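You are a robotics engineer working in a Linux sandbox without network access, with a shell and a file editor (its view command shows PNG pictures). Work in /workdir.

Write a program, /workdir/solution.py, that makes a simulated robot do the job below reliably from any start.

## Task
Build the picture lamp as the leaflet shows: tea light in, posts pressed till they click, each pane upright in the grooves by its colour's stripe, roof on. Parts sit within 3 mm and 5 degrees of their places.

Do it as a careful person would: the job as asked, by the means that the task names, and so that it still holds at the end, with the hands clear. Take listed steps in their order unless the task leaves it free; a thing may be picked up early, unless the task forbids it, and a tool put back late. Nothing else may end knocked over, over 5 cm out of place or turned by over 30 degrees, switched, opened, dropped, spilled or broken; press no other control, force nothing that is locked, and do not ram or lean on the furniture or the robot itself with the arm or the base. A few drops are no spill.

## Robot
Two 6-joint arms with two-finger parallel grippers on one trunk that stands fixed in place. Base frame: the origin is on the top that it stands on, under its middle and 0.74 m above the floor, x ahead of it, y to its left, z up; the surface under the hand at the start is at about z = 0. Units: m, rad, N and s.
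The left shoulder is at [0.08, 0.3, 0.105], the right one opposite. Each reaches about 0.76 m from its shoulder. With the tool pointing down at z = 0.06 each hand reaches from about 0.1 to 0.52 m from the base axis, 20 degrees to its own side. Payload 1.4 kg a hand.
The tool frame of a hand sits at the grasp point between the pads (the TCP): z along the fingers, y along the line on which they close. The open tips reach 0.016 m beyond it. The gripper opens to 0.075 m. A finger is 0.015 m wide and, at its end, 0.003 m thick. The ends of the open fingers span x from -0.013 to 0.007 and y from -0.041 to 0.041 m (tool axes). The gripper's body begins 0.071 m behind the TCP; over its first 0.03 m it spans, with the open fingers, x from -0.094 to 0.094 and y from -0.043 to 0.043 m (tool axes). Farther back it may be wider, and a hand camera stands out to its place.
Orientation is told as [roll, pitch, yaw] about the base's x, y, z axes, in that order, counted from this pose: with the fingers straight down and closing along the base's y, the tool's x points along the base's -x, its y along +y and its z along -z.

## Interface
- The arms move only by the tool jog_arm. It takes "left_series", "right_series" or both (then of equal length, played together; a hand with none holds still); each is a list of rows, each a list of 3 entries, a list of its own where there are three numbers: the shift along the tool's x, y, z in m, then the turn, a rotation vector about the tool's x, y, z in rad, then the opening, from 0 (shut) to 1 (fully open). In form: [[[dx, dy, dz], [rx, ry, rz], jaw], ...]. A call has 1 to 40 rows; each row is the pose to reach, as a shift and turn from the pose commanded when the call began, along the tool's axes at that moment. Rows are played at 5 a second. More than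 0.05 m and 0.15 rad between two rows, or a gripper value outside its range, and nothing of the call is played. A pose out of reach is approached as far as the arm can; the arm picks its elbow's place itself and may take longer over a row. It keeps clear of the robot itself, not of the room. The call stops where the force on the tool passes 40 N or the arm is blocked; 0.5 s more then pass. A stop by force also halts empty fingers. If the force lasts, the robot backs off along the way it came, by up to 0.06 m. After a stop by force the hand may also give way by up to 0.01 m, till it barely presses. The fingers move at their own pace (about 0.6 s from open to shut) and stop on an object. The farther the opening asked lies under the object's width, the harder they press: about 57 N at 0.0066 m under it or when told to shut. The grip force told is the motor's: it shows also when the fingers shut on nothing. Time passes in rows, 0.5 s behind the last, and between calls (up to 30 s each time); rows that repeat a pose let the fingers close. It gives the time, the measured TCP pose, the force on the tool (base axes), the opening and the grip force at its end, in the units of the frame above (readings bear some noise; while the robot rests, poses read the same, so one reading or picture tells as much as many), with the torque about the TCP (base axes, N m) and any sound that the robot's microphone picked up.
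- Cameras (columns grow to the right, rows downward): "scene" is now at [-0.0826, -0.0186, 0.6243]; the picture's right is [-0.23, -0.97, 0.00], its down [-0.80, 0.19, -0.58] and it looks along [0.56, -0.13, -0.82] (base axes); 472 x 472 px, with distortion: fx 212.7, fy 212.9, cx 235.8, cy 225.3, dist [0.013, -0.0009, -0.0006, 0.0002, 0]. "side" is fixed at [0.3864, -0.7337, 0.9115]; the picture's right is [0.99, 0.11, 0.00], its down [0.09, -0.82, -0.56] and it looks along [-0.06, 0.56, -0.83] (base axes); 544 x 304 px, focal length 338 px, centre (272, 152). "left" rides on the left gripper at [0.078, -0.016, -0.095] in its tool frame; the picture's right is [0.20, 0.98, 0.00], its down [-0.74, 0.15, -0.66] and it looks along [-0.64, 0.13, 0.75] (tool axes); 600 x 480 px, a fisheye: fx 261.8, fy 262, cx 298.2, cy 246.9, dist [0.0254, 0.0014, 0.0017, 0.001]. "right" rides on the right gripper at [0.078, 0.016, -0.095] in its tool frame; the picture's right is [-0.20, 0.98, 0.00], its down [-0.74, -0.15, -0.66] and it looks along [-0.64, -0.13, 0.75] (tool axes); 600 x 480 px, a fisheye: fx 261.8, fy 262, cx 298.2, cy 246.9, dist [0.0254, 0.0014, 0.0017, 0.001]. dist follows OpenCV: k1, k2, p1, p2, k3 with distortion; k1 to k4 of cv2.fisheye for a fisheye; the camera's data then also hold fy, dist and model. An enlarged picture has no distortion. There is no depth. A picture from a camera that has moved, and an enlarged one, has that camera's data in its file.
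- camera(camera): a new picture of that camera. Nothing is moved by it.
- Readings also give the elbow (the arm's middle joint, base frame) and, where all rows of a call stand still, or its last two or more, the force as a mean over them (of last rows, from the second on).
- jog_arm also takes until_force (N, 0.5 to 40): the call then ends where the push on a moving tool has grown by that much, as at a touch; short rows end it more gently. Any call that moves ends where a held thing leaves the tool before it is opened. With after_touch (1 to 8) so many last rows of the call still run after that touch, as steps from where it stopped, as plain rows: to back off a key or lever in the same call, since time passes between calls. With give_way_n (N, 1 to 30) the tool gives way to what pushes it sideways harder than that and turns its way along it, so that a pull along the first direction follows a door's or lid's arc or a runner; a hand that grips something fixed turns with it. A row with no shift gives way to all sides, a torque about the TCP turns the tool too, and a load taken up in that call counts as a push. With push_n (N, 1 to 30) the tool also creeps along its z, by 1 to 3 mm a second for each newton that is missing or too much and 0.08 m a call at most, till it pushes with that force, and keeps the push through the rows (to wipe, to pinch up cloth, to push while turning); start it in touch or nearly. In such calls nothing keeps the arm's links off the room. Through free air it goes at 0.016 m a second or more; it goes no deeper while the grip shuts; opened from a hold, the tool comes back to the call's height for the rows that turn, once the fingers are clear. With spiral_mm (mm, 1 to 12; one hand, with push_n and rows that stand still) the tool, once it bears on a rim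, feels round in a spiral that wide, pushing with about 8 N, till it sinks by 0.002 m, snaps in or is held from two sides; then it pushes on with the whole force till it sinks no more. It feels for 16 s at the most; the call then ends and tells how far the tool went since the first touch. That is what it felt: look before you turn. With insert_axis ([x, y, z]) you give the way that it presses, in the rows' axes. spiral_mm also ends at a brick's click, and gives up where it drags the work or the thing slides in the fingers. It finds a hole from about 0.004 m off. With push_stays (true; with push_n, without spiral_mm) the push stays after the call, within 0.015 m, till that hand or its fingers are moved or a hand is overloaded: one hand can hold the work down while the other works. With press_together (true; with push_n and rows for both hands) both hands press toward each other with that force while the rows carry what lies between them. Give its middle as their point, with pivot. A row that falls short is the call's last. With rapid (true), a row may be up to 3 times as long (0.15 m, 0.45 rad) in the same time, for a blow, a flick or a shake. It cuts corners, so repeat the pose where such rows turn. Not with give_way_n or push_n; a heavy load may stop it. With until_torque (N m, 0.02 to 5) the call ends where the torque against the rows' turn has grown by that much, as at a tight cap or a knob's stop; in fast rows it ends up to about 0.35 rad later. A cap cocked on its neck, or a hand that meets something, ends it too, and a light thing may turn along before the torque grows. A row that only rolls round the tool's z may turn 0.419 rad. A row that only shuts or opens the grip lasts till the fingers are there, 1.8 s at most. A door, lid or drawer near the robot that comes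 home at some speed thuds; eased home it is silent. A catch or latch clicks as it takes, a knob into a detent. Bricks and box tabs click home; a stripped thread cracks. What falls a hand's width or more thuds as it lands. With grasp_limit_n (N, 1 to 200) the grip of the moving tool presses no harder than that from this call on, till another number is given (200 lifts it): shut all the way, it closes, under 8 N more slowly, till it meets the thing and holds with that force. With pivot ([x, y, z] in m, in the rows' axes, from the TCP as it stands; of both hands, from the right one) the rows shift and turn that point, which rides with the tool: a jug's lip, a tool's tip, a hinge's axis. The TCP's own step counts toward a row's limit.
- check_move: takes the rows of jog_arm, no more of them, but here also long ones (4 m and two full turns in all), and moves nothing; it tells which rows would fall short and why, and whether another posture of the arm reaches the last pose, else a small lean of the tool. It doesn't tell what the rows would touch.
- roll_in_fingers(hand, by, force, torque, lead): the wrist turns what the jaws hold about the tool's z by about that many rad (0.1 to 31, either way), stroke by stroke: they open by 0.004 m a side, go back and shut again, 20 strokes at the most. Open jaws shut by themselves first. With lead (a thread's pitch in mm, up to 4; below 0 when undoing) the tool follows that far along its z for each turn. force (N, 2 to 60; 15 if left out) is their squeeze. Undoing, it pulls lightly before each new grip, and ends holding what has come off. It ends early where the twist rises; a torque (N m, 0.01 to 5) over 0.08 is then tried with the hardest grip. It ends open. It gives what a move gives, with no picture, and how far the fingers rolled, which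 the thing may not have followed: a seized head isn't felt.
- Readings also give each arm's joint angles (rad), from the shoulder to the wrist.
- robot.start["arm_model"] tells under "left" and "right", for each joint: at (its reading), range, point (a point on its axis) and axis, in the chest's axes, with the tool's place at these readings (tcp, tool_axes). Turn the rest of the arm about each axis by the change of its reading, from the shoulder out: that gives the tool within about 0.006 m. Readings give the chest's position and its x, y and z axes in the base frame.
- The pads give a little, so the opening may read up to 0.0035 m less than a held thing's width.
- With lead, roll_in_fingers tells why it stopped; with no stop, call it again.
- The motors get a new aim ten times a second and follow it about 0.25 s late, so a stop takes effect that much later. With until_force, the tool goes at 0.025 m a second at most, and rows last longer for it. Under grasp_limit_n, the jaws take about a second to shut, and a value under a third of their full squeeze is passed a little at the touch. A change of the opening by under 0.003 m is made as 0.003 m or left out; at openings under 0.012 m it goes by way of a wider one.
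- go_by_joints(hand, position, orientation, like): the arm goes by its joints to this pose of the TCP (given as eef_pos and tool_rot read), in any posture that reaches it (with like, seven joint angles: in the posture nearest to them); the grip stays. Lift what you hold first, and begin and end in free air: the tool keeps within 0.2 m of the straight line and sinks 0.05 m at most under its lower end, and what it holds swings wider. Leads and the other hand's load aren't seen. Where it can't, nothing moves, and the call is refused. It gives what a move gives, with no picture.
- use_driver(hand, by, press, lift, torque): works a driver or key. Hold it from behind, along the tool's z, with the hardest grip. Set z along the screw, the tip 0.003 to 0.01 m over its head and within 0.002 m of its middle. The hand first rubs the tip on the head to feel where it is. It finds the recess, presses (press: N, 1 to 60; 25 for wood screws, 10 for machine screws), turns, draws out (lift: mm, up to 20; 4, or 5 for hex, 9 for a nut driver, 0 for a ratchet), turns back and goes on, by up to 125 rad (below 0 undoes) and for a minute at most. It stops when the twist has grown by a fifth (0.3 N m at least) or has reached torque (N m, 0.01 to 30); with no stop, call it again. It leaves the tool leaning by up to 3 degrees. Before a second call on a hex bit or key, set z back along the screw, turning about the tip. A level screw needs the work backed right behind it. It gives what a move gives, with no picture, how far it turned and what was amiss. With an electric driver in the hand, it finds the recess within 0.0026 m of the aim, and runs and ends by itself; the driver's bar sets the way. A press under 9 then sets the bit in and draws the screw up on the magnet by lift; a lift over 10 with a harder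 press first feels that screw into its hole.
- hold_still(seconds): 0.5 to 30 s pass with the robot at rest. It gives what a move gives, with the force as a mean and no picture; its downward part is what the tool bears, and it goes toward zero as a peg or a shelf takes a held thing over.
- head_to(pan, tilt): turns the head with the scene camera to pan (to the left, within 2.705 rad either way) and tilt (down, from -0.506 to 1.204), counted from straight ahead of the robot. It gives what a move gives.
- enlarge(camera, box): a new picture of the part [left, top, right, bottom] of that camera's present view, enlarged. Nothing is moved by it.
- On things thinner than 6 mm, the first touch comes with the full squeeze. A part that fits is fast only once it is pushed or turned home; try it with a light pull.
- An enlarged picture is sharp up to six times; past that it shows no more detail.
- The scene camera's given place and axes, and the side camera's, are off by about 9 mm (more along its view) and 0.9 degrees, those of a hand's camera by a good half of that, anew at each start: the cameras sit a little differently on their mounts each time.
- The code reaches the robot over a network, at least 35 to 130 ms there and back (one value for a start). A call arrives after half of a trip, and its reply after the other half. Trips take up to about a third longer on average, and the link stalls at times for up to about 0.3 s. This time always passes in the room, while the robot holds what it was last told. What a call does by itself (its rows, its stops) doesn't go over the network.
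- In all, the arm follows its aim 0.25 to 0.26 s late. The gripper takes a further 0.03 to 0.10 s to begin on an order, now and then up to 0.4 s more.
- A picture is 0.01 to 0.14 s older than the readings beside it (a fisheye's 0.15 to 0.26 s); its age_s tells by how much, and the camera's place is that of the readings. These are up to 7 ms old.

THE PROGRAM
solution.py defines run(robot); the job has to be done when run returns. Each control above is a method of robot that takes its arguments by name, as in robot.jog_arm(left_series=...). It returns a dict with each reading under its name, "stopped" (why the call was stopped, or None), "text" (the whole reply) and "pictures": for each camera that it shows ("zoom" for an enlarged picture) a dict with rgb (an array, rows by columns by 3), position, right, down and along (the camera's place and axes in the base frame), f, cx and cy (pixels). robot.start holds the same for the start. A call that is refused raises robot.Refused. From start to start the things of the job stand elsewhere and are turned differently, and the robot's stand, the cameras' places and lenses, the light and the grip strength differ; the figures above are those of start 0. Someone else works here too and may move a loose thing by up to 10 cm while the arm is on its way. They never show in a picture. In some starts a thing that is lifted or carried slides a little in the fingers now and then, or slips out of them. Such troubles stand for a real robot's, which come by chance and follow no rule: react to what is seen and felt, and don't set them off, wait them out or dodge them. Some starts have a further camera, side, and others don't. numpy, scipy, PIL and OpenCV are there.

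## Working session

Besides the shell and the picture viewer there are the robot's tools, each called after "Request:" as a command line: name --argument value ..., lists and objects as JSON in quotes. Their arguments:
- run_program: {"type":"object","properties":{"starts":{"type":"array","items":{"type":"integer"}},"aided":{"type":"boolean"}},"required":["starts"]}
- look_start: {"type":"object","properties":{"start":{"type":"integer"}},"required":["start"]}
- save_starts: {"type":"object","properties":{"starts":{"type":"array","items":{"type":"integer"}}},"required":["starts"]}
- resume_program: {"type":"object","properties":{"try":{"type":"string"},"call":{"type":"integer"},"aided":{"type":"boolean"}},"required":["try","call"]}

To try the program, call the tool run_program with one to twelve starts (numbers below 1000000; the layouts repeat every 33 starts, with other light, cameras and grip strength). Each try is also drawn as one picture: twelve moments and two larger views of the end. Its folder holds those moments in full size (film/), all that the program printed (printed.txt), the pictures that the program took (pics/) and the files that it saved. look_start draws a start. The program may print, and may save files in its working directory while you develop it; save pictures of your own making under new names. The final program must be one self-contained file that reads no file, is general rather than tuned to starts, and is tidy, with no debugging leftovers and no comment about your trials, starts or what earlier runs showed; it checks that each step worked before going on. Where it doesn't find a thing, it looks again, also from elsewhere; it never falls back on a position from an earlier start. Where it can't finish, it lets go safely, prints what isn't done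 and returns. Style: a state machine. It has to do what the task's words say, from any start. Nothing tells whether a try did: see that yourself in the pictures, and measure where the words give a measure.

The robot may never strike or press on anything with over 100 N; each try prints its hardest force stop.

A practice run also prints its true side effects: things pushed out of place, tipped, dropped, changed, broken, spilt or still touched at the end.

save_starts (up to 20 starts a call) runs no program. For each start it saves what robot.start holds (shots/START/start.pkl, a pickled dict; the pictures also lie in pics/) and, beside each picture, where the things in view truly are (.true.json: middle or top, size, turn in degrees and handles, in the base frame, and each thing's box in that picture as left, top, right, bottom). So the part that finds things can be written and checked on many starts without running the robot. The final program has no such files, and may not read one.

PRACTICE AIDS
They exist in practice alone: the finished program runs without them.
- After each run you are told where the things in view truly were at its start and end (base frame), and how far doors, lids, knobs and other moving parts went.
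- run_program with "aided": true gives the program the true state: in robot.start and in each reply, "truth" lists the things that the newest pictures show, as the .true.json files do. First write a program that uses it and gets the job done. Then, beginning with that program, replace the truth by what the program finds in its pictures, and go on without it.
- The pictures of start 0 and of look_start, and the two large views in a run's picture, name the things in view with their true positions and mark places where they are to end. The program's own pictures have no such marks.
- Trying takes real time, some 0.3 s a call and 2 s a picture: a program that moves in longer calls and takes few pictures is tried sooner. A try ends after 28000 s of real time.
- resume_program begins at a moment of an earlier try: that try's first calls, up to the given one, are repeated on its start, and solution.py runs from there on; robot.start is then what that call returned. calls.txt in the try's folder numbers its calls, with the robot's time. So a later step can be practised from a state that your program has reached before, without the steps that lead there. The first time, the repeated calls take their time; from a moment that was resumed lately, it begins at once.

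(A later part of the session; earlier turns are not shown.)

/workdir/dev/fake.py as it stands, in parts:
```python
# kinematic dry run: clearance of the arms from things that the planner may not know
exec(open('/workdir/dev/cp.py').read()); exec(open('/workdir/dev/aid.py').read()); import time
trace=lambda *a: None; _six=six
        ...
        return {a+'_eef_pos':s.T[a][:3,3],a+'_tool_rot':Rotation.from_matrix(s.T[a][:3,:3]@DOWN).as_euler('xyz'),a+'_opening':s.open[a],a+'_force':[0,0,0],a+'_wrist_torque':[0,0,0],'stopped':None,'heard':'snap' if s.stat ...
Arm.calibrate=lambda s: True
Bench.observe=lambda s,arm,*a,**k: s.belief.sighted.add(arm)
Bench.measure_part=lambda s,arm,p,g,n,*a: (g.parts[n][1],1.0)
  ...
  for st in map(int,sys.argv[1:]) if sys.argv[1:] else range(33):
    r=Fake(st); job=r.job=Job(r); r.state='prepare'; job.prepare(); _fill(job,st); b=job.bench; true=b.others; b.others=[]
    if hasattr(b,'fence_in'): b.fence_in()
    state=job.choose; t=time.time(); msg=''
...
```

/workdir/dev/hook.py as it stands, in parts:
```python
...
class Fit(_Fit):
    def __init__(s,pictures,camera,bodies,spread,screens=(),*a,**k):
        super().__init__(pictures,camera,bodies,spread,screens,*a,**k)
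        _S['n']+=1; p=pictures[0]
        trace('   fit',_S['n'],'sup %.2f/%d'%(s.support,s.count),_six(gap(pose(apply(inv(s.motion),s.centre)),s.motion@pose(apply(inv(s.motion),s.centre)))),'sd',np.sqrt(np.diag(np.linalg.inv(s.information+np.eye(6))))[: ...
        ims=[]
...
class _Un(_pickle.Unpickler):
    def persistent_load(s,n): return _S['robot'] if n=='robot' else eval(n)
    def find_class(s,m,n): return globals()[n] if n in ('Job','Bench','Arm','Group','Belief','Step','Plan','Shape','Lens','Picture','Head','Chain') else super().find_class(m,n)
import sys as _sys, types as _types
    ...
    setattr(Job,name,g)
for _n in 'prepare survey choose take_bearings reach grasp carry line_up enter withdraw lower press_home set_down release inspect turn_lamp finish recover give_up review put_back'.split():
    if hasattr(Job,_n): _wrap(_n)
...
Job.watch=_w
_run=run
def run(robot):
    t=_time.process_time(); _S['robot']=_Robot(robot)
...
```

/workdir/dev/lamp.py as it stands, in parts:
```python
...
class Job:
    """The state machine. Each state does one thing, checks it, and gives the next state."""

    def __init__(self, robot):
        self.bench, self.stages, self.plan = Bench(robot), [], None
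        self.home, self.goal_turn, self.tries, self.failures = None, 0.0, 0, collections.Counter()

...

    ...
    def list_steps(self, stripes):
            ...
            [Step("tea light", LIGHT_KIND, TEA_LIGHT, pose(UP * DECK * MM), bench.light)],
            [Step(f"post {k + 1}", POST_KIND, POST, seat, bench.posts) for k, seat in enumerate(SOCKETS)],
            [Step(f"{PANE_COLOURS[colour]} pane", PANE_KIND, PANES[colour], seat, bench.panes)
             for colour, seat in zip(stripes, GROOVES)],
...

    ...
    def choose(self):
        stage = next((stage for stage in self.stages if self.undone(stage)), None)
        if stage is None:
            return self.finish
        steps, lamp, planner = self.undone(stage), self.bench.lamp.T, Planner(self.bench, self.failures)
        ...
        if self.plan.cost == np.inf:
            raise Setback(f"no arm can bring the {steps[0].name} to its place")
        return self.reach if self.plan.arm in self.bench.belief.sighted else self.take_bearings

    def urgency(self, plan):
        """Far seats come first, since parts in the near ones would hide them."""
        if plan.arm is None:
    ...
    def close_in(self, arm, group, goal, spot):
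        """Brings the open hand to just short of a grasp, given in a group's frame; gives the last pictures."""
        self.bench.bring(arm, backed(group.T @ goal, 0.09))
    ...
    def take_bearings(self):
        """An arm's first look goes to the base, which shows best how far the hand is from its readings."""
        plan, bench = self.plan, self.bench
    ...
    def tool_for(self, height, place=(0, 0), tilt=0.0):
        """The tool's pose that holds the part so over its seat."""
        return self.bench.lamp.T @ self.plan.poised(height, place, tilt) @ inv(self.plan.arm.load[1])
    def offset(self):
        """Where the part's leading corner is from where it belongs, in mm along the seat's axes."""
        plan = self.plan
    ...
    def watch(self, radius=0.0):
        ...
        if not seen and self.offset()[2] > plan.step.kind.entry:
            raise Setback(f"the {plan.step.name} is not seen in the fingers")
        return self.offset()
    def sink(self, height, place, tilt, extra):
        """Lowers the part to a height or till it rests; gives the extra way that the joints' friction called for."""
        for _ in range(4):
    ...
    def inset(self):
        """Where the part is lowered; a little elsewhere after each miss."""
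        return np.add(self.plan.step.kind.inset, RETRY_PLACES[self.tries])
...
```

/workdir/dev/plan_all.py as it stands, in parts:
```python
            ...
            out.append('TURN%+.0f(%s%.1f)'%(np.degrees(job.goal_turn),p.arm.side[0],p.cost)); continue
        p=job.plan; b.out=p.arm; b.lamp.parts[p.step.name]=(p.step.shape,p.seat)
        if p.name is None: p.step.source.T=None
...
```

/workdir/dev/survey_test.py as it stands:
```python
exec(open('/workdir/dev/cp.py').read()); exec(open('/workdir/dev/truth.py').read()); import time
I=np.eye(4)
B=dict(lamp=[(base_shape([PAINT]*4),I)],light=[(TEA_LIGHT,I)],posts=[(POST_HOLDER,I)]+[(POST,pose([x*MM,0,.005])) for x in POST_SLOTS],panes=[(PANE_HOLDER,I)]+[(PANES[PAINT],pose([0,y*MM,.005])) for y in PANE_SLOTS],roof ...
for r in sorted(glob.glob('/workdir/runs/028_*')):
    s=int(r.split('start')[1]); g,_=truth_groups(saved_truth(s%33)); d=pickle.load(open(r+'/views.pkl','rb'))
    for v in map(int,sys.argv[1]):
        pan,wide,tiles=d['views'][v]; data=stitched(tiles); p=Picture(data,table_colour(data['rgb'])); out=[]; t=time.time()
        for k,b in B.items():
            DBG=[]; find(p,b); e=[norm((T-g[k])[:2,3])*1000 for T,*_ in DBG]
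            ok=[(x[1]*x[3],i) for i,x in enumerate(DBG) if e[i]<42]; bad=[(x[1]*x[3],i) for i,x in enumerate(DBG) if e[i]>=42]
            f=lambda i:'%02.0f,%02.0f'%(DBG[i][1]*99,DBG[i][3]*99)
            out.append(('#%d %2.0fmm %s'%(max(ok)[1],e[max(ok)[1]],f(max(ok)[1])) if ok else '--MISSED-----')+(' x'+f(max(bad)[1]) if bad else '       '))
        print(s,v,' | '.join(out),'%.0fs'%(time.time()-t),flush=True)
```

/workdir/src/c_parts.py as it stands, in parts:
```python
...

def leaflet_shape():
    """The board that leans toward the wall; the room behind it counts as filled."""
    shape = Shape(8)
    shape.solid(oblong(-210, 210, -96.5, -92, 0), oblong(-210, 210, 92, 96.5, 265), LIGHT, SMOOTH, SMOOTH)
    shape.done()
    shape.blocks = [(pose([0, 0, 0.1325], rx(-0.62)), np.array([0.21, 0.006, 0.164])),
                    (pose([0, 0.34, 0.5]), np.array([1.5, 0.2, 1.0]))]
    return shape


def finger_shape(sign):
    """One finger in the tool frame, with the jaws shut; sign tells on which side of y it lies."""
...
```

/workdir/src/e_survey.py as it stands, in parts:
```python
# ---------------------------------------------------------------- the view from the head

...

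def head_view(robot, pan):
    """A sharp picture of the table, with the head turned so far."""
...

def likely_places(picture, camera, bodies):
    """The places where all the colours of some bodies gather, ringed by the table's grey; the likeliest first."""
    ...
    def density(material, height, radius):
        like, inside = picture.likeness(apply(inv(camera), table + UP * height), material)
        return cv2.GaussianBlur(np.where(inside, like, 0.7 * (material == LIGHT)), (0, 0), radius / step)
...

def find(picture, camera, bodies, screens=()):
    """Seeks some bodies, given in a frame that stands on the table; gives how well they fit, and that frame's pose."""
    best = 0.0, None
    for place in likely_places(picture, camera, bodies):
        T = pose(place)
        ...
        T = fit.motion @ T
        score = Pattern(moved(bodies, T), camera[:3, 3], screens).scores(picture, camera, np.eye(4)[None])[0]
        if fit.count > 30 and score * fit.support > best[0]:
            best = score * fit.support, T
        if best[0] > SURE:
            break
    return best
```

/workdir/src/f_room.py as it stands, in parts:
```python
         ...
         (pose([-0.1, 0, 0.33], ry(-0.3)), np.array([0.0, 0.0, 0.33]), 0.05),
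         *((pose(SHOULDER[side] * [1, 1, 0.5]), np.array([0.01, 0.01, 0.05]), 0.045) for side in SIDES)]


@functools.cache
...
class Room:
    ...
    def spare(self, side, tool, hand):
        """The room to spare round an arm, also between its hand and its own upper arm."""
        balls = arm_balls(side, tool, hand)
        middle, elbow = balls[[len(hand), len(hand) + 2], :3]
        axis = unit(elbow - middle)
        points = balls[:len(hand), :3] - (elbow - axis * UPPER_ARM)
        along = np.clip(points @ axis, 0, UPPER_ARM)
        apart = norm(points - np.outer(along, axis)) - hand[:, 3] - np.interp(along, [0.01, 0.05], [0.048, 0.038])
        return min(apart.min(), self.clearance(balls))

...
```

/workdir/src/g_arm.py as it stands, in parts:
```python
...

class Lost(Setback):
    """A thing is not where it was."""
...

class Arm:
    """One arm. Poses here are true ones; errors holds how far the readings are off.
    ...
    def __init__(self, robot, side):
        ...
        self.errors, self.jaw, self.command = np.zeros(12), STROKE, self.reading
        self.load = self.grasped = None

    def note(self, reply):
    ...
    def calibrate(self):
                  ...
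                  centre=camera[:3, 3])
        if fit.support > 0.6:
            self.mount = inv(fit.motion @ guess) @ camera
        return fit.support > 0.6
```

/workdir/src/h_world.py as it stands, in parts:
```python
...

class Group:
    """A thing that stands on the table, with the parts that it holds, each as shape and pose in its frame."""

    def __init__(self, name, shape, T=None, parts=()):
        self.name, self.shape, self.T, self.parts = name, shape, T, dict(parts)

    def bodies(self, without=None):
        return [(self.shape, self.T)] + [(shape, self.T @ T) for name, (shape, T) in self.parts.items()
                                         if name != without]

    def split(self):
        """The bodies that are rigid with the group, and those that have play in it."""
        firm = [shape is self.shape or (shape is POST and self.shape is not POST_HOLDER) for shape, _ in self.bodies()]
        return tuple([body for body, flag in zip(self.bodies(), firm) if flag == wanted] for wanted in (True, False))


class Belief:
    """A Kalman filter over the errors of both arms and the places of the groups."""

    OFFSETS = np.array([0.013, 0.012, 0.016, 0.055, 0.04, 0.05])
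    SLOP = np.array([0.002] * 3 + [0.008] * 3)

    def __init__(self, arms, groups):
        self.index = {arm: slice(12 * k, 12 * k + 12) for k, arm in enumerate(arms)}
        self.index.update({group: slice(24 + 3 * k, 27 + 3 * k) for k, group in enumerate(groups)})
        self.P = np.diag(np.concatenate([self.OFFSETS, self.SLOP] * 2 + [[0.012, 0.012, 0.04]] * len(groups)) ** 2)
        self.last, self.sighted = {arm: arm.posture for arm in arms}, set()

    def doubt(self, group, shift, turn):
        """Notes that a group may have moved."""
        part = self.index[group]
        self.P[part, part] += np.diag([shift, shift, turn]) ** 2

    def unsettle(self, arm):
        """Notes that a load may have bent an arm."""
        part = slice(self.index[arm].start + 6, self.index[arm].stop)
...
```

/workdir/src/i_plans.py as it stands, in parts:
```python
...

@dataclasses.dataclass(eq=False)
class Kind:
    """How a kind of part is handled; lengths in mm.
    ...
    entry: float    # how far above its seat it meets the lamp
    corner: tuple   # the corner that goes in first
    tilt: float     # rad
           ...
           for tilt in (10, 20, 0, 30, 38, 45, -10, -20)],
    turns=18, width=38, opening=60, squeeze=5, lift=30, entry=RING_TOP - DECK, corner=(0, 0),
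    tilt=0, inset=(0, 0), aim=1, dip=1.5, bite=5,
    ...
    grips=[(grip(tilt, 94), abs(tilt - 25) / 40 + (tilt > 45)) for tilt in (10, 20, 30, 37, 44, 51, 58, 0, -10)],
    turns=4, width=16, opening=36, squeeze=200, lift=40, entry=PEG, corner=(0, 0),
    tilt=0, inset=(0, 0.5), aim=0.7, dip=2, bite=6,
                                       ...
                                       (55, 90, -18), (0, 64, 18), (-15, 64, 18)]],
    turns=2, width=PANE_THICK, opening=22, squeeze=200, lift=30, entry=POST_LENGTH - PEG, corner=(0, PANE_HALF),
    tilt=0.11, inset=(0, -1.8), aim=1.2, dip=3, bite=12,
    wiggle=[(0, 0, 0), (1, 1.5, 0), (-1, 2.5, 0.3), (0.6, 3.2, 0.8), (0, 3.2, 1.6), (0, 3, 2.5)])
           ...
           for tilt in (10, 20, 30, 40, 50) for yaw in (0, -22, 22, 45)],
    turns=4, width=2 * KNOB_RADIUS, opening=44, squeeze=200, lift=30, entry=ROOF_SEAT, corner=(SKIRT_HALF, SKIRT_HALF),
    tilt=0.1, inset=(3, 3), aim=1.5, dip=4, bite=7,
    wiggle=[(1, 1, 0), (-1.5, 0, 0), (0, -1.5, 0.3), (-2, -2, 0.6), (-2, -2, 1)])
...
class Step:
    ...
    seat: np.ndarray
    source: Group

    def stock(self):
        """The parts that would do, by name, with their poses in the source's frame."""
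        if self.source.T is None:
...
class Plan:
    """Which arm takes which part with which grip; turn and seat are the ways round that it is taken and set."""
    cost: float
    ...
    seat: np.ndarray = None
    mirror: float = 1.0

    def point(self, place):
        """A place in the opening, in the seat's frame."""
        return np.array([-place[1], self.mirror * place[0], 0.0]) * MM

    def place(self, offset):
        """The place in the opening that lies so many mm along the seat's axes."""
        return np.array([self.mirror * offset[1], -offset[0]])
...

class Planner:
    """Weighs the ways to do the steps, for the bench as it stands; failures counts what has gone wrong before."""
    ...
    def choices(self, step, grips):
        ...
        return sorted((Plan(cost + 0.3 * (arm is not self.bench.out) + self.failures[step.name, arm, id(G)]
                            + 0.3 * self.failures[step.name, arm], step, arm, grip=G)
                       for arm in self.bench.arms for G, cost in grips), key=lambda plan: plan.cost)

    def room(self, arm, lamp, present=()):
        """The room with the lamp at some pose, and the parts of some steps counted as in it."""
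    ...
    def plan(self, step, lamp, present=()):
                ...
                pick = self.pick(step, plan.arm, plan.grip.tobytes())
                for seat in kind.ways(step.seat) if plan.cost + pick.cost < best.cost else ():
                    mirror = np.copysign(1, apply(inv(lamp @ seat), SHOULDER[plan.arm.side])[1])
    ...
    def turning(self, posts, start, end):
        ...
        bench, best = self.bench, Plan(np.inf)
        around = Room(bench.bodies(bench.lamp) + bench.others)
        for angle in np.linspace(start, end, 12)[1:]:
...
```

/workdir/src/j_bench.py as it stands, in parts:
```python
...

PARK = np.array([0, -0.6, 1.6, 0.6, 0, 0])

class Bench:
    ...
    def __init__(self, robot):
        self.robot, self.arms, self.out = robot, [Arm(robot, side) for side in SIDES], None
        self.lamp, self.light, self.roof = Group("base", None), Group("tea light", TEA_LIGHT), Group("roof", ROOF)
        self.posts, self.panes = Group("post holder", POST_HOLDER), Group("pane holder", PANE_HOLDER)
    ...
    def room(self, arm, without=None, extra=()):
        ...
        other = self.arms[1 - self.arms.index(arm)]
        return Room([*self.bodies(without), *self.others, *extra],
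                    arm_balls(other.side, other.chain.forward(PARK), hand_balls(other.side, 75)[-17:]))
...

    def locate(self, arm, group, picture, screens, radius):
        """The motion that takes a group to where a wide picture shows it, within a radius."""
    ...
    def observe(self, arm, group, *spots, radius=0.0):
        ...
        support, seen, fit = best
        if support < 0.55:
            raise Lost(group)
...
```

View /workdir/out/a.png

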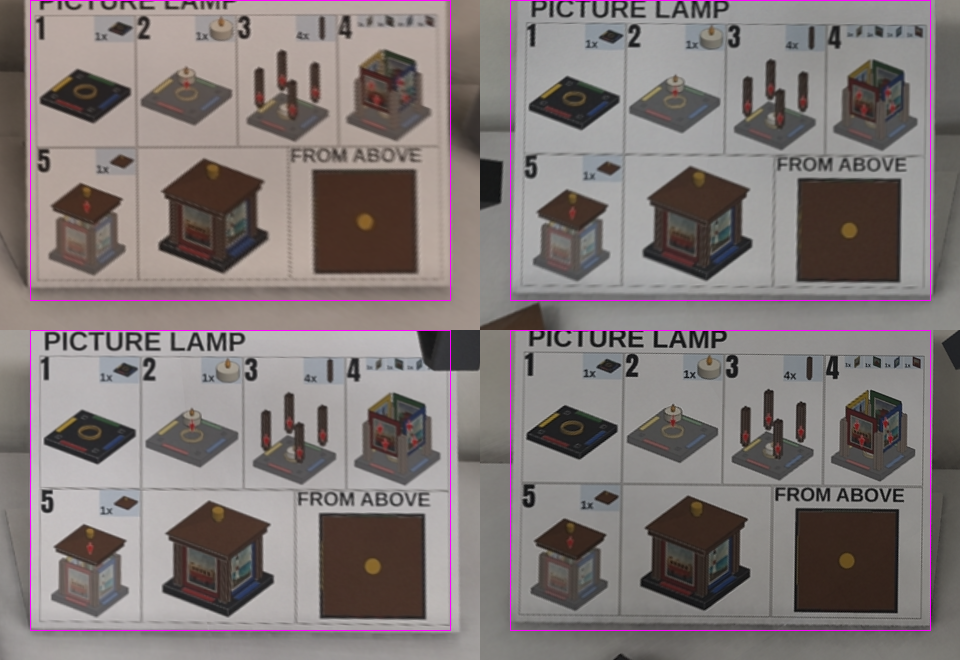

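```bash
cd /workdir && cat > /tmp/e.py <<'EOF'
exec(open('/workdir/dev/ed.py').read())
between('c_parts.py','def leaflet_shape():','def finger_shape(','''def leaflet_shape():
    """The leaning card, known by the brown square printed on it; the wall stands behind it."""
    shape = Shape(3)
    shape.solid(oblong(-51, 51, -25, -24, 15.7), oblong(-51, 51, 24.4, 25.4, 105), BROWN, SMOOTH, SMOOTH)
    shape.done()
    shape.blocks = [(pose([-0.126, 0.044, 0.131], rx(-0.506)), np.array([0.22, 0.012, 0.16])),
                    (pose([-0.126, 0.42, 0.5]), np.array([0.6, 0.2, 1.0]))]
    return shape


''')
sub('f_room.py','''        """The room to spare round an arm, also between its hand and its own upper arm."""
''','''        """The room to spare round an arm, also between its hand and its own upper arm.

        What stands beside the robot is hidden by its arms, so an elbow that leans back may not go far outward.
        """
''','''        return min(apart.min(), self.clearance(balls))''','''        leans_back = (elbow - SHOULDER[side])[:2] @ (tool[:3, 3] - SHOULDER[side])[:2] < 0
        return min(apart.min(), self.clearance(balls), ELBOW_ROOM - abs(elbow[1]) * leans_back)''',
'''0.045) for side in SIDES)]
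''','''0.045) for side in SIDES)]
ELBOW_ROOM = 0.415
''')
between('e_survey.py','def head_view(','def likely_places(','''def overview(robot, camera):
    """A sharp picture of the table from a camera that is not on a hand."""
    size = np.tile(robot.start["pictures"][camera]["rgb"].shape[1::-1], 2) - 1
    tops = (0.128, 0.457) if camera == "scene" else (0, 0.329, 0.658)
    boxes = [np.array([left, top, left + 0.342, top + 0.342]) * size for top in tops for left in (0, 0.329, 0.658)]
    data = stitched([robot.enlarge(camera=camera, box=box.round().astype(int).tolist())["pictures"]["zoom"]
                     for box in boxes])
    return Picture(data, table_colour(data["rgb"]))


''')
sub('e_survey.py','the view from the head','finding things on the table','def likely_places(picture, camera, bodies)','def likely_places(picture, bodies)','apply(inv(camera), table','apply(inv(picture.T), table',
'def find(picture, camera, bodies, screens=()):','''def resemblance(picture, bodies, screens):
    """From 0 to 1, how well a picture shows the colours of some bodies."""
    return Pattern(bodies, picture.T[:3, 3], screens).scores(picture, picture.T, np.eye(4)[None])[0]


def find(picture, bodies, screens):''','''    best = 0.0, None
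    for place in likely_places(picture, camera, bodies):''','''    camera, best = picture.T, (0.0, None)
    for place in likely_places(picture, bodies):''',
'''        score = Pattern(moved(bodies, T), camera[:3, 3], screens).scores(picture, camera, np.eye(4)[None])[0]
        if fit.count > 30 and score * fit.support > best[0]:
            best = score * fit.support, T
''','''        merit = resemblance(picture, moved(bodies, T), screens) * fit.support * min(fit.count / 50, 1)
        if merit > best[0]:
            best = merit, T
''')
between('h_world.py','class Group:','    def split(self):','''class Group:
    """A thing that stands on the table, with the parts that it holds, each as shape and pose in its frame.

    slots: the poses that its parts may have. clarity: how well a hand's camera is expected to make it out.
    """

    def __init__(self, name, shape, slots=(), shapes=()):
        self.name, self.shape, self.slots, self.T, self.clarity = name, shape, slots, None, 0.0
        self.parts = dict(enumerate(zip(shapes, slots)))

    def contents(self, without=None):
        """Its bodies in its own frame."""
        return [(self.shape, np.eye(4))] + [part for name, part in self.parts.items() if name != without]

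    def bodies(self, without=None):
        return moved(self.contents(without), self.T)

    def part(self, name):
        """The pose of one of its parts, or of itself."""
        return np.eye(4) if name is None else self.parts[name][1]

    def take_stock(self, picture, T, screens):
        """Reads from a picture that shows the group at a pose which part is in which slot, and the stripes' colours."""
        shapes = [shape for shape, _ in self.parts.values()]
        if PANES[PAINT] in shapes:
            shapes = [PANES[colour] for colour in PANE_COLOURS]
        if self.slots:
            self.parts = max(({slot: (shape, self.slots[slot]) for slot, shape in zip(order, shapes)}
                              for order in itertools.permutations(range(len(self.slots)), len(shapes))),
                             key=lambda parts: resemblance(picture, [(self.shape, T), *moved(parts.values(), T)], screens))
        if PAINT in self.shape.materials:
            self.shape = max(map(base_shape, itertools.permutations(PANE_COLOURS)),
                             key=lambda shape: resemblance(picture, [(shape, T)], screens))

''')
sub('h_world.py','[[0.012, 0.012, 0.04]] * len(groups)','[[0, 0, 0]] * len(groups)','''    def unsettle(self, arm):''','''    def renew(self, groups):
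        """Notes that some groups have been placed by one camera from afar, with an error that they share."""
        used = np.r_[tuple(self.index[group] for group in groups)]
        self.P[used], self.P[:, used] = 0, 0
        self.P[np.ix_(used, used)] = np.tile(np.diag([0.011, 0.011, 0.015]) ** 2, (len(groups),) * 2)
        for group in groups:
            self.doubt(group, 0.005, 0.025)

    def unsettle(self, arm):''')
between('j_bench.py','PARK = np.array','    def room(self','''PARK, LOOKOUT = np.array([0, -0.6, 1.6, 0.6, 0, 0]), np.array([0, -0.25, 1.75, 1.45, 0, 0])
YAW = np.eye(6)[0]


class Bench:
    """The arms and the things on the table, and the looks that keep track of them."""

    def __init__(self, robot):
        self.robot, self.arms, self.out = robot, [Arm(robot, side) for side in SIDES], None
        self.lamp, self.leaflet = Group("base", base_shape([PAINT] * 4)), Group("leaflet", LEAFLET)
        self.light, self.roof = Group("tea light", TEA_LIGHT), Group("roof", ROOF)
        self.posts = Group("post holder", POST_HOLDER, [pose([x * MM, 0, SLOT_FLOOR * MM]) for x in POST_SLOTS], [POST] * 4)
        self.panes = Group("pane holder", PANE_HOLDER, [pose([0, y * MM, SLOT_FLOOR * MM]) for y in PANE_SLOTS],
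                           [PANES[PAINT]] * 4)
        self.groups = [self.lamp, self.posts, self.panes, self.roof, self.light, self.leaflet]
        self.belief, self.missing = Belief(self.arms, self.groups), set(self.groups)

    def bodies(self, without=None):
        return [body for group in self.groups if group is not without and group.T is not None
                for body in group.bodies()]

''')
sub('j_bench.py','*self.others, ','','''    def locate(self, arm''','''    def views(self):
        """Pictures of the table from one place after another, each with how good a match will do by then."""
        self.park()
        for pan, enough in ((0.0, SURE), (0.5, SURE), (-0.5, 0.48)):
            self.robot.head_to(pan=pan, tilt=HEAD_TILT)
            yield overview(self.robot, "scene"), enough
        if "side" in self.robot.start["pictures"]:
            yield overview(self.robot, "side"), 0.48
        for arm, yaw in itertools.product(self.arms, (-0.6, 0.0, 0.6)):
            if arm.load is None:
                self.bring(arm, arm.chain.forward(LOOKOUT + YAW * yaw))
                picture = arm.picture()
                picture.T = arm.camera
                yield picture, 0.48
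        self.robot.head_to(pan=0.0, tilt=HEAD_TILT)
        yield overview(self.robot, "scene"), 0.38

    def survey(self):
        """Seeks the missing groups all over the table, and notes which of the others have been moved."""
        finds = {group: (0.0,) for group in self.groups if group in self.missing or group.T is not None}
        for count, (picture, enough) in enumerate(self.views()):
            for group in (group for group in finds if finds[group][0] <= SURE):
                screens = [body for other, (merit, *found) in finds.items() if merit > SURE
                           for body in moved(other.contents(), found[1])]
                merit, T = find(picture, group.contents(), screens)
                if merit > finds[group][0]:
                    finds[group] = merit, picture, T, screens
            if all(finds[group][0] > enough or (group is self.leaflet and count >= 2) for group in self.missing):
                break
        placed = [group for group, (merit, *found) in finds.items()
                  if merit > enough and (group in self.missing or norm((found[1] - group.T)[:2, 3]) > 0.04)]
        for group in placed:
            group.take_stock(*finds[group][1:])
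            group.T = levelled(finds[group][2])
        if placed:
            self.belief.renew(placed)
        self.missing -= {*placed, self.leaflet}
        if self.missing:
            raise Setback(f"the {' and the '.join(group.name for group in self.missing)} cannot be found")

    def locate(self, arm''')
sub('j_bench.py','''        if support < 0.55:
            raise Lost(group)
''','''        if support < max(0.55, group.clarity - 0.12 if radius > 0.02 else 0):
            self.missing.add(group)
            group.clarity = 0.0
            raise Setback(f"the {group.name} is not where it was")
        if radius > 0.02 and group.slots:
            group.clarity = support
''')
between('g_arm.py','class Lost(Setback):','class Arm:','')
sub('g_arm.py','''        self.load = self.grasped = None
''','''        self.load, self.grasped, self.finger_fit = None, None, 0.0
''','''        if fit.support > 0.6:
            self.mount = inv(fit.motion @ guess) @ camera
        return fit.support > 0.6
''','''        if fit.support > max(self.finger_fit, 0.5):
            self.mount, self.finger_fit = inv(fit.motion @ guess) @ camera, fit.support
''')
sub('i_plans.py','Room(bench.bodies(bench.lamp) + bench.others)','Room(bench.bodies(bench.lamp))',
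'''    corner: tuple   #''','''    slot: float     # how far above its place it meets its holder
    corner: tuple   #''','entry=RING_TOP - DECK, ','entry=RING_TOP - DECK, slot=0, ','entry=PEG, ','entry=PEG, slot=15, ','entry=POST_LENGTH - PEG, corner=(0, PANE_HALF),\n    tilt','entry=POST_LENGTH - PEG, slot=19,\n    corner=(0, PANE_HALF), tilt','entry=ROOF_SEAT, corner=(SKIRT_HALF, SKIRT_HALF),\n    tilt','entry=ROOF_SEAT, slot=0,\n    corner=(SKIRT_HALF, SKIRT_HALF), tilt',
'''    """Which arm takes which part with which grip; turn and seat are the ways round that it is taken and set."""''','''    """Which arm takes which part of the source with which grip, and to which seat in the target.

    turn: the way round that the part is taken. mirror: on which side of the seat the arm's shoulder is.
    """''','''    mirror: float = 1.0
''','''    mirror: float = 1.0
    source: Group = None
    target: Group = None

    @property
    def entry(self):
        return self.step.kind.slot if self.target is self.step.source else self.step.kind.entry
''','''step, arm, grip=G)
''','''step, arm, grip=G, source=step.source,
                            target=self.bench.lamp)
''')
between('i_plans.py','                for seat in kind.ways(step.seat) if','        return best\n\n    def turning','''                plan.cost, plan.name, plan.turn = plan.cost + pick.cost, pick.name, pick.turn
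                if plan.cost < best.cost:
                    best = cheapest([best, seated(plan, lamp, rooms[plan.arm])])
''')
sub('i_plans.py','''class Planner:''','''def seated(plan, lamp, room):
    """The plan, with the best way round to set its part into the lamp at some pose."""
    options = [dataclasses.replace(plan, seat=seat, mirror=np.copysign(1, apply(inv(lamp @ seat), SHOULDER[plan.arm.side])[1]))
               for seat in plan.step.kind.ways(plan.step.seat)]
    return cheapest(dataclasses.replace(option, cost=plan.cost + place_cost(option, lamp, room)) for option in options)


class Planner:''')
EOF
python3 /tmp/e.py && cat > src/l_job.py <<'EOF'
# ---------------------------------------------------------------- the job

SOCKETS = [pose(R @ np.array([SOCKET, SOCKET, DECK - PEG]) * MM) for R in QUARTERS]
GROOVES = [pose(R @ np.array([SOCKET, 0, DECK]) * MM, R @ QUARTERS[1]) for R in QUARTERS]
RETRY_PLACES = [(0, 0), (0, 0), (0, 0.8), (0, -0.8), (0.8, 0), (-0.8, 0), (0, 1.6), (0, -1.6)]
MOST_SETBACKS, MOST_TURNS = 8, 8


def holds(arm, kind):
    return -3.6 < arm.opening / MM - kind.width < 2.5 and arm.opening > 0.8 * MM


class Job:
    """The state machine. Each state does one thing, checks it, and gives the next state.

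    A state whose check fails raises a Setback, which leads to the state recover.
    """

    def __init__(self, robot):
        self.bench, self.stages, self.plan, self.origin = Bench(robot), [], None, None
        self.home, self.goal_turn, self.turns = None, 0.0, 0
        self.tries, self.setbacks, self.failures = 0, [], collections.Counter()

    # -------- states: getting ready

    def prepare(self):
        """Draws the arms back, and finds where the cameras sit on the hands."""
        for arm in self.bench.arms:
            yaw = arm.posture[0]
            for way in ([LOOKOUT + YAW * yaw], [PARK + [yaw / 2, 0, 0.15, 0.5, 0, 0], PARK]):
                if arm.finger_fit < 0.85:
                    arm.calibrate()
                arm.sweep([arm.posture, *way])
            if arm.finger_fit < 0.7:
                arm.calibrate()
        return self.survey

    def survey(self):
        bench = self.bench
        bench.survey()
        if not self.stages:
            stripes = [colour for colour in bench.lamp.shape.materials if colour in PANE_COLOURS]
            self.home, self.stages = bench.lamp.T, [
                [Step("tea light", LIGHT_KIND, TEA_LIGHT, pose(UP * DECK * MM), bench.light)],
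                [Step(f"post {k + 1}", POST_KIND, POST, seat, bench.posts) for k, seat in enumerate(SOCKETS)],
                [Step(f"{PANE_COLOURS[colour]} pane", PANE_KIND, PANES[colour], seat, bench.panes)
                 for colour, seat in zip(stripes, GROOVES)],
                [Step("roof", ROOF_KIND, ROOF, pose(UP * (DECK - PEG + POST_LENGTH - ROOF_SEAT) * MM), bench.roof)]]
        return self.rethink if any(arm.load for arm in bench.arms) else self.choose

    def choose(self):
        stage = next((stage for stage in self.stages if undone(stage)), None)
        if stage is None:
            return self.finish
        steps, lamp, planner = undone(stage), self.bench.lamp.T, Planner(self.bench, self.failures)
        if stage[0].kind is PANE_KIND and self.turns < MOST_TURNS:
            pairs = [undone(stage[k::2]) for k in (0, 1)]
            self.goal_turn, steps = planner.arrange(self.stages[1], pairs, heading(inv(self.home) @ lamp))
            if self.goal_turn:
                self.plan = planner.turning(self.stages[1], 0, self.goal_turn)
                return self.turn_lamp if self.plan.arm in self.bench.belief.sighted else self.take_bearings
        plan = max((planner.plan(step, lamp) for step in steps), key=self.urgency)
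        if plan.cost == np.inf:
            raise Setback(f"no arm can bring the {steps[0].name} to its place")
        self.plan = plan
        return self.reach if plan.arm in self.bench.belief.sighted else self.take_bearings

    def urgency(self, plan):
        """Far seats come first, since parts in the near ones would hide them."""
        if plan.cost == np.inf:
            return -np.inf
        return norm((self.bench.lamp.T @ plan.seat)[:3, 3] - SHOULDER[plan.arm.side])

    def take_bearings(self):
        """An arm's first look goes to the base, which shows best how far the hand is from its readings."""
        plan, bench = self.plan, self.bench
        bench.bring(plan.arm, backed(bench.lamp.T @ plan.seat @ plan.grip, 0.09))
        bench.observe(plan.arm, bench.lamp, radius=0.04)
        return self.choose

    # -------- states: taking a part

    def close_in(self, group, goal, spot):
        """Brings the open hand to just short of a grasp, given in a group's frame; gives the last pictures."""
        arm = self.plan.arm
        arm.jaw = self.plan.step.kind.opening * MM
        self.bench.bring(arm, backed(group.T @ goal, 0.09))
        self.bench.observe(arm, group, radius=0.04)
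        arm.go(arm.chain.eased(backed(group.T @ goal, 0.04)))
        return self.bench.observe(arm, group, apply(group.T, spot))

    def take_hold(self, group, goal):
        arm, kind = self.plan.arm, self.plan.step.kind
        arm.go(backed(group.T @ goal, 0.025), group.T @ goal, speed=0.012, until_force=22)
        if norm(gap(group.T @ goal, arm.tool)[:3]) > 1.2 * MM:
            arm.go(group.T @ goal, rest=1)
        arm.set_jaw(0, grasp_limit_n=kind.squeeze)
        if not holds(arm, kind):
            raise Setback(f"the fingers have missed the {self.plan.step.name}")

    def reach(self):
        plan, source = self.plan, self.plan.source
        part = source.part(plan.name)
        pictures = self.close_in(source, part @ plan.turn @ plan.grip, apply(part, plan.step.shape.box * 1.1))
        if plan.name is not None:
            part, support = self.bench.measure_part(plan.arm, pictures, source, plan.name, [0.001, 0.001, 0.0005] + [0.03] * 3)
            if support < 0.4:
                self.bench.missing.add(source)
                raise Setback(f"the {plan.step.name} is not seen in the {source.name}")
            source.parts[plan.name] = plan.step.shape, part
        return self.grasp

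    def grasp(self):
        plan = self.plan
        arm, source, kind = plan.arm, plan.source, plan.step.kind
        part = source.part(plan.name) @ plan.turn
        self.take_hold(source, part @ plan.grip)
        self.bench.observe(arm, source)
        miss = gap(np.eye(4), inv(arm.tool) @ source.T @ part @ plan.grip)
        arm.grasped = twist(miss * [1, 0, 1, 0, 1, 0], np.zeros(3)) @ inv(plan.grip)
        arm.load, self.tries = (plan.step.shape, arm.grasped), 0
        if source is plan.step.source:
            self.origin = plan.name, plan.turn, source.T
        if plan.name is None:
            source.T = None
        else:
            del source.parts[plan.name]
            self.bench.belief.doubt(source, 0.002, 0.02)
        return self.withdraw if source is plan.target else self.lift

    def lift(self):
        arm, rise = self.plan.arm, UP * self.plan.step.kind.lift * MM
        arm.go(shifted(arm.tool, rise * 0.7), arm.chain.eased(shifted(arm.tool, rise)), speed=0.015)
        self.check_grip()
        return self.carry

    # -------- states: setting a part

    def check_grip(self):
        if not holds(self.plan.arm, self.plan.step.kind):
            raise Setback(f"the {self.plan.step.name} has slipped out of the fingers")

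    def tool_for(self, height, place=(0, 0), tilt=0.0):
        """The tool's pose that holds the part so over its seat."""
        return self.plan.target.T @ self.plan.poised(height, place, tilt) @ inv(self.plan.arm.load[1])

    def offset(self):
        """Where the part's leading corner is from where it belongs, in mm along the seat's axes."""
        plan = self.plan
        return (apply(inv(plan.target.T @ plan.seat) @ plan.arm.held[1], plan.corner) - plan.corner) / MM

    def inset(self):
        """Where the part is lowered; a little elsewhere after each miss."""
        return np.add(self.plan.step.kind.inset, RETRY_PLACES[self.tries])

    def watch(self, radius=0.0):
        """Looks at the seat and the held part, and gives the offset."""
        plan, bench = self.plan, self.bench
        self.check_grip()
        spot = apply(plan.arm.held[1], plan.corner + corners([-0.022, -0.022, -0.01], [0.022, 0.022, 0.03]))
        seen = bench.measure_load(plan.arm, bench.observe(plan.arm, plan.target, spot, radius=radius))
        if not seen and self.offset()[2] > plan.entry + 5:
            raise Setback(f"the {plan.step.name} is not seen in the fingers")
        return self.offset()

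    def sink(self, height, place, tilt, extra):
        """Lowers the part to a height or till it rests; gives the extra way that the joints' friction called for."""
        for _ in range(4):
            self.plan.arm.press([self.tool_for(height - extra, place, tilt)] * 2)
            above = self.offset()[2] - height
            if above < 0.7 or self.plan.arm.force[2] > 6:
                break
            extra += min(above, 1.2)
        return extra

    def carry(self):
        plan, kind = self.plan, self.plan.step.kind
        self.bench.bring(plan.arm, self.tool_for(plan.entry + 40, kind.inset, kind.tilt))
        self.watch(radius=0.04)
        return self.line_up

    def line_up(self):
        plan, kind = self.plan, self.plan.step.kind
        for height in [9] * int(self.offset()[2] > plan.entry + 15) + [2.5] + [2] * 5:
            plan.arm.go(self.tool_for(plan.entry + height, self.inset(), kind.tilt), speed=0.015)
            if abs(plan.place(self.watch()) - self.inset()).max() < kind.aim and height < 3:
                break
        return self.enter

    def enter(self):
        plan, kind = self.plan, self.plan.step.kind
        low, deep = plan.entry - kind.dip, plan.entry - kind.bite
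        extra = self.sink(low, self.inset(), kind.tilt, 0.3)
        miss = np.clip(plan.place(self.watch()) - self.inset(), -3, 3)
        if self.offset()[2] > plan.entry - 0.4:
            return self.withdraw
        wiggle = np.array(kind.wiggle) - np.append(0.6 * miss, 0)
        plan.arm.press([self.tool_for(low - extra - more, place, kind.tilt) for *place, more in wiggle])
        place, height = wiggle[-1, :2], low - wiggle[-1, 2]
        extra = self.sink(height, place, kind.tilt, extra)
        self.watch()
        plan.arm.press([self.tool_for(deep - extra + (height - deep) * share, place * share ** 0.5, kind.tilt * share)
                        for share in (0.85, 0.7, 0.5, 0.3, 0.1, 0)])
        self.sink(deep, (0, 0), 0, extra)
        return self.lower if self.watch()[2] < deep + 0.4 * kind.bite else self.withdraw

    def withdraw(self):
        """Lifts a part that has not gone in. A post that has stood on the rim has shown how far off it truly is."""
        plan, arm = self.plan, self.plan.arm
        above = self.offset()[2] - plan.entry
        if plan.step.kind is POST_KIND and abs(above) < 6:
            ray = unit(arm.held[1][:3, 3] - arm.camera[:3, 3])
            arm.shift_load(ray * -0.7 * above * MM / ray[2])
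        arm.follow([arm.tool, shifted(arm.tool, UP * max(9 - above, 6) * MM)], 0.008, touching=True)
        self.tries += 1
        if self.tries >= len(RETRY_PLACES):
            raise Setback(f"the {plan.step.name} does not go in")
        self.watch()
        return self.line_up

    def lower(self):
        plan = self.plan
        height, stride = plan.entry - plan.step.kind.bite, 8
        while height > 0:
            start, height, stride = height, max(height - stride, 0), min(2 * stride, 32)
            plan.arm.press([self.tool_for(at) for at in np.linspace(start, height, 7)[1:]] + [self.tool_for(height)])
            if self.watch()[2] > height + 5:
                return self.withdraw
        return self.press_home if plan.step.kind is POST_KIND and plan.target is self.bench.lamp else self.set_down

    def press_home(self):
        plan = self.plan
        for force in range(0, 40, 4):
            reply = plan.arm.push((plan.target.T @ plan.seat)[:3, 3], force, 4)
            if reply.get("heard") or reply["stopped"]:
                break
        plan.arm.play([self.tool_for(0)] * 3, touching=True)
        return self.release if reply.get("heard") else self.withdraw

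    def set_down(self):
        self.sink(0, (0, 0), 0, 1)
        return self.release

    def let_go(self):
        arm = self.plan.arm
        arm.load = None
        arm.set_jaw(self.plan.step.kind.opening * MM, grasp_limit_n=200)
        arm.go(*(arm.chain.eased(backed(arm.tool, distance)) for distance in (0.03, 0.06)), speed=0.02)
        self.bench.belief.doubt(self.plan.target, 0.002, 0.02)

    def release(self):
        plan, in_lamp = self.plan, self.plan.target is self.bench.lamp
        plan.target.parts[plan.step.name if in_lamp else self.origin[0]] = plan.step.shape, plan.seat
        self.let_go()
        return self.inspect if in_lamp else self.choose

    def inspect(self):
        """Measures the part that has been set, and takes it up again if it is out of place."""
        plan, bench, lamp = self.plan, self.bench, self.bench.lamp
        for distance in (0.06, 0.035, 0.09):
            bench.bring(plan.arm, backed(lamp.T @ plan.seat @ plan.grip, distance))
            pictures = bench.observe(plan.arm, lamp, apply(lamp.T @ plan.seat, plan.step.shape.box * 1.1))
            T, support = bench.measure_part(plan.arm, pictures, lamp, plan.step.name, [0.003] * 3 + [0.04] * 3)
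            if support > 0.6 and norm(gap(plan.seat, T)[:3]) < 2.8 * MM and lean_of(T) < 0.05:
                plan.step.done, self.setbacks = True, []
                return self.choose
        self.note(Setback(f"the {plan.step.name} does not sit right"))
        if support > 0.6:
            lamp.parts[plan.step.name] = plan.step.shape, T
        self.plan = dataclasses.replace(plan, source=lamp, name=plan.step.name, turn=np.eye(4))
        return self.give_up if self.beaten() else self.reach

    def turn_lamp(self):
        plan, lamp = self.plan, self.bench.lamp
        arm, goal = plan.arm, plan.seat @ plan.grip
        self.turns += 1
        self.failures["turn"] += 0.25
        self.close_in(lamp, goal, apply(plan.seat, POST.box * 1.1))
        self.take_hold(lamp, goal)
        held = inv(lamp.T) @ arm.tool
        way = [turned(lamp.T, angle) @ held for angle in np.linspace(0, self.goal_turn, 12)]
        arm.follow(way, speed=0.008, touching=True)
        for _ in range(4):
            short, aim = gap(arm.tool, way[-1]) * [1, 1, 0, 0, 0, 1], arm.aim
            if abs(short[5]) > 0.02:
                arm.press([twist(short * share, aim[:3, 3]) @ aim for share in (0.3, 0.6, 0.9, 0.9)])
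        lamp.T = levelled(arm.tool @ inv(held))
        arm.press([twist(gap(arm.aim, arm.tool) * share, arm.aim[:3, 3]) @ arm.aim for share in (0.4, 0.8, 0.8)])
        self.let_go()
        self.bench.observe(arm, lamp, radius=0.012)
        return self.choose

    # -------- states: when something has gone wrong

    def note(self, setback):
        self.setbacks.append(setback)
        if self.plan and not self.bench.missing:
            self.failures[self.plan.step.name, self.plan.arm] += 1
            self.failures[self.plan.step.name, self.plan.arm, id(self.plan.grip)] += 0.5

    def beaten(self, more=0):
        return len(self.setbacks) >= MOST_SETBACKS + more

    def after(self, setback):
        """The state that follows a setback."""
        self.note(setback)
        return self.report if self.beaten(6) else self.recover

    def recover(self):
        """Gets the hand clear of the work, with its part if it still has one."""
        plan, bench = self.plan, self.bench
        arm = bench.out
        if plan and arm is plan.arm:
            if arm.load and holds(arm, plan.step.kind):
                rise = max(0.14 - apply(arm.held[1], plan.step.shape.box)[:, 2].min(), 0.005)
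                arm.follow([arm.tool, shifted(arm.tool, UP * rise)], 0.01, touching=True)
            else:
                if arm.load:
                    self.seek_dropped()
                self.let_go()
        if self.beaten():
            return self.give_up
        unchecked = plan and plan.step.name in bench.lamp.parts and not plan.step.done
        if unchecked:
            bench.survey()
        return self.inspect if unchecked else self.survey

    def seek_dropped(self):
        step, (name, _, _) = self.plan.step, self.origin
        self.bench.missing.add(step.source)
        if name is not None:
            step.source.parts[name] = step.shape, step.source.slots[name]

    def rethink(self):
        """Goes on with the part in hand if that still looks possible, else puts it back."""
        plan, bench = self.plan, self.bench
        if plan.target is not bench.lamp or self.tries >= len(RETRY_PLACES) - 2:
            return self.put_back
        option = seated(dataclasses.replace(plan, grip=inv(plan.arm.load[1])), bench.lamp.T, bench.room(plan.arm))
        if option.cost == np.inf:
            return self.put_back
        self.plan, self.tries = dataclasses.replace(option, grip=plan.grip), self.tries + 2
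        return self.carry

    def put_back(self):
        """Sends the part back to where it was first taken."""
        source, (name, turn, _) = self.plan.step.source, self.origin
        if name is None:
            return self.lay_down
        self.plan, self.tries = dataclasses.replace(self.plan, target=source, seat=source.slots[name] @ turn), 0
        return self.carry

    def lay_down(self):
        """Stands the part on a free spot of the table, near where it was first taken."""
        plan, bench, (name, turn, start) = self.plan, self.bench, self.origin
        arm, room = plan.arm, bench.room(plan.arm)
        spots = sorted(grid(0.2, 0.02), key=lambda shift: norm(shift[:3, 3]))
        tools = (shifted(shift @ start @ turn, UP * 0.015) @ inv(arm.load[1]) for shift in spots)
        tool = next((T for T in tools if stance_cost(arm.chain, [T], room, arm.balls()) < 1.5), None)
        if tool is None:
            raise Setback(f"there is no room for the {plan.step.name}")
        bench.bring(arm, shifted(tool, UP * 0.02))
        arm.go(tool)
        arm.follow([tool, shifted(tool, UP * -0.02)], 0.004, until_force=8)
        if name is None:
            plan.step.source.T = levelled(arm.held[1])
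            bench.belief.doubt(plan.step.source, 0.005, 0.05)
        self.let_go()
        return self.choose

    # -------- states: the end

    def give_up(self):
        if any(arm.load for arm in self.bench.arms):
            return self.lay_down if self.beaten(2) else self.put_back
        return self.finish

    def finish(self):
        self.bench.park()
        return self.report

    def report(self):
        left = [step.name for stage in self.stages for step in undone(stage)] if self.stages else ["the whole lamp"]
        print(f"Not done: {', '.join(left)}; {self.setbacks[0]}." if left else "The lamp is built.")


def run(robot):
    job = Job(robot)
    state = job.prepare
    while state:
        try:
            state = state()
        except (Setback, robot.Refused) as setback:
            state = job.after(setback)
EOF
cat > /tmp/e.py <<'EOF'
exec(open('/workdir/dev/ed.py').read())
sub('i_plans.py','''    source: Group

    def stock''','''    source: Group
    done: bool = False

    def stock''','''@dataclasses.dataclass(eq=False)
class Plan:''','''def undone(steps):
    return [step for step in steps if not step.done]


@dataclasses.dataclass(eq=False)
class Plan:''')
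sub('l_job.py','        if stage is None:\n','        if stage is None or self.beaten():\n')
sub('/workdir/dev/hook.py','recover give_up review put_back','recover give_up rethink put_back lay_down',
'_run=run\n','''_note=Job.note
def _n(s,e): trace('!! SETBACK',repr(e)); print('DEV c%d'%_S['call'],str(e)[:150]); _note(s,e if isinstance(e,Setback) else Setback(str(e)))
Job.note=_n
_find=find
def find(p,b,sc):
    _S['quiet']=1; m,T=_find(p,b,sc); _S['quiet']=0; trace('find pic',p.number,(b[0][0].high-b[0][0].low)*1000,'%.2f'%m,*(() if T is None else (T[:3,3]*1000,'%.0f'%np.degrees(heading(T))))); return m,T
_mp=Bench.measure_part
def _m(s,arm,pics,g,name,*a):
    T,sup=_mp(s,arm,pics,g,name,*a); trace('part',g.name,name,'%.2f'%sup,_six(gap(g.parts[name][1],T))); return T,sup
Bench.measure_part=_m
_run=run
''',"        _S['n']+=1; p=pictures[0]\n","        if _S.get('quiet'): return\n        _S['n']+=1; p=pictures[0]\n","'Head','Chain')","'Setback','Chain')")
open('/workdir/dev/aid.py','w').write('''exec(open('/workdir/dev/truth.py').read())
def _fill(self,st):
    g,self.true_others=truth_groups(saved_truth(st%33)); b=self.bench
    def survey():
        b.park()
        if b.lamp.T is not None: b.missing=set(); return
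        b.lamp.shape=base_shape([BLUE,GREEN,YELLOW,RED])
        for n,T in g.items(): getattr(b,n).T=T@pose([.126,-.063,0]) if n=='leaflet' else T
        b.panes.parts={k:(PANES[c],b.panes.slots[k]) for k,c in enumerate([BLUE,YELLOW,RED,GREEN])}
        b.belief.renew(b.groups); b.missing=set()
    b.survey=survey; self.survey()
''')
sub('/workdir/dev/plan_all.py','b.lamp.parts[p.step.name]=','p.step.done=True; b.lamp.parts[p.step.name]=')
sub('/workdir/dev/fake.py',"true=b.others; b.others=[]\n    if hasattr(b,'fence_in'): b.fence_in()","true=job.true_others+b.leaflet.bodies() if b.leaflet.T is not None else job.true_others","Arm.calibrate=lambda s: True","Arm.calibrate=lambda s: True\nJob.report=lambda s: None")
open('/workdir/dev/survey_test.py','w').write('''exec(open('/workdir/dev/cp.py').read()); exec(open('/workdir/dev/truth.py').read()); import time
class R: start=pickle.load(open('/workdir/shots/0/start.pkl','rb'))
_f=find; M=[]
def find(*a): r=_f(*a); M.append('%02.0f'%(r[0]*100)); return r
for r in sorted(glob.glob('/workdir/runs/028_*')):
    s=int(r.split('start')[1]); g,_=truth_groups(saved_truth(s%33)); d=pickle.load(open(r+'/views.pkl','rb')); b=Bench(R); t=time.time(); M.clear()
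    b.views=lambda: ((Picture(x,table_colour(x['rgb'])),e) for x,e in zip((stitched(v[2]) for v in d['views']),(SURE,SURE,.48)))
    b.survey()
    if 'leaflet' in g: g['leaflet']=g['leaflet']@pose([.126,-.063,0])
    E={k:inv(T)@getattr(b,k).T for k,T in g.items()}; q=round(heading(E['lamp'])/1.571)%4; fl=-1 if abs(heading(E['panes']))>2 else 1
    print(s,*['%.0f/%.0f'%(norm(e[:2,3])*1000,(np.degrees(heading(e))+45)%90-45) for e in E.values()],list(np.roll([c for c in b.lamp.shape.materials if c in PANE_COLOURS],q))==[BLUE,GREEN,YELLOW,RED],[b.panes.parts[k][0] for k in range(4)][::fl]==[PANES[c] for c in (BLUE,YELLOW,RED,GREEN)],*M,'%.0fs'%(time.time()-t),flush=True)
''')
EOF
python3 /tmp/e.py; python3 dev/build.py dev/hook.py
(python3 dev/survey_test.py > /tmp/a.txt 2>&1 & WP=3 OMP_NUM_THREADS=1 python3 dev/plan_all.py > /tmp/b.txt 2>&1; wait; cat /tmp/a.txt; grep "FAIL\|/[2-9]\.\|Error" /tmp/b.txt; wc -l /tmp/b.txt)
```

```text
33 3/1 7/11 2/0 5/0 3/1 4/-0 True True 77 64 63 77 61 76 6s
35 11/0 12/-1 15/0 10/0 20/0 16/-0 True True 78 63 67 74 71 74 5s
38 9/1 9/-2 10/0 12/1 10/0 14/-1 True True 78 65 75 80 73 74 5s
41 14/-1 17/-11 14/-1 9/-1 18/-0 10/-1 True True 80 74 57 80 79 72 5s
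49 8/-0 6/16 6/-1 12/-0 3/-1 18/-1 True True 80 76 59 80 59 73 5s
53 6/1 8/44 5/-0 8/1 5/0 6/-0 True True 84 73 75 80 81 73 5s
55 22/0 18/44 21/-0 22/-0 19/-0 34/-1 True True 79 74 71 80 78 74 5s
57 14/-0 13/35 14/0 13/-0 11/0 8/0 True True 84 43 64 70 82 82 65 13s
63 15/-1 17/-1 18/-1 10/-0 21/-1 True True 84 74 59 81 81 76 5s
65 5/-0 5/-5 3/-0 4/0 5/1 9/-1 True True 79 66 70 79 70 82 5s
 8 T:r10/0.3 P:r30/0.2 P:r20/0.2 P:r20/0.2 P:r37/0.4 TURN+32(r0.2) y:l58z91/1.1 b:l45z89/2.1 TURN-8(l0.2) r:r30/0.5 g:r30/0.2 R:r50/0.7 10s
31 T:r10/0.3 P:r20/0.2 P:r20/0.1 P:r20/0.2 P:r20/0.2 b:r40z64/2.1 r:r20/0.3 g:r30/0.2 y:r30z64/0.5 R:r30/0.1 1s
33 /tmp/b.txt
```

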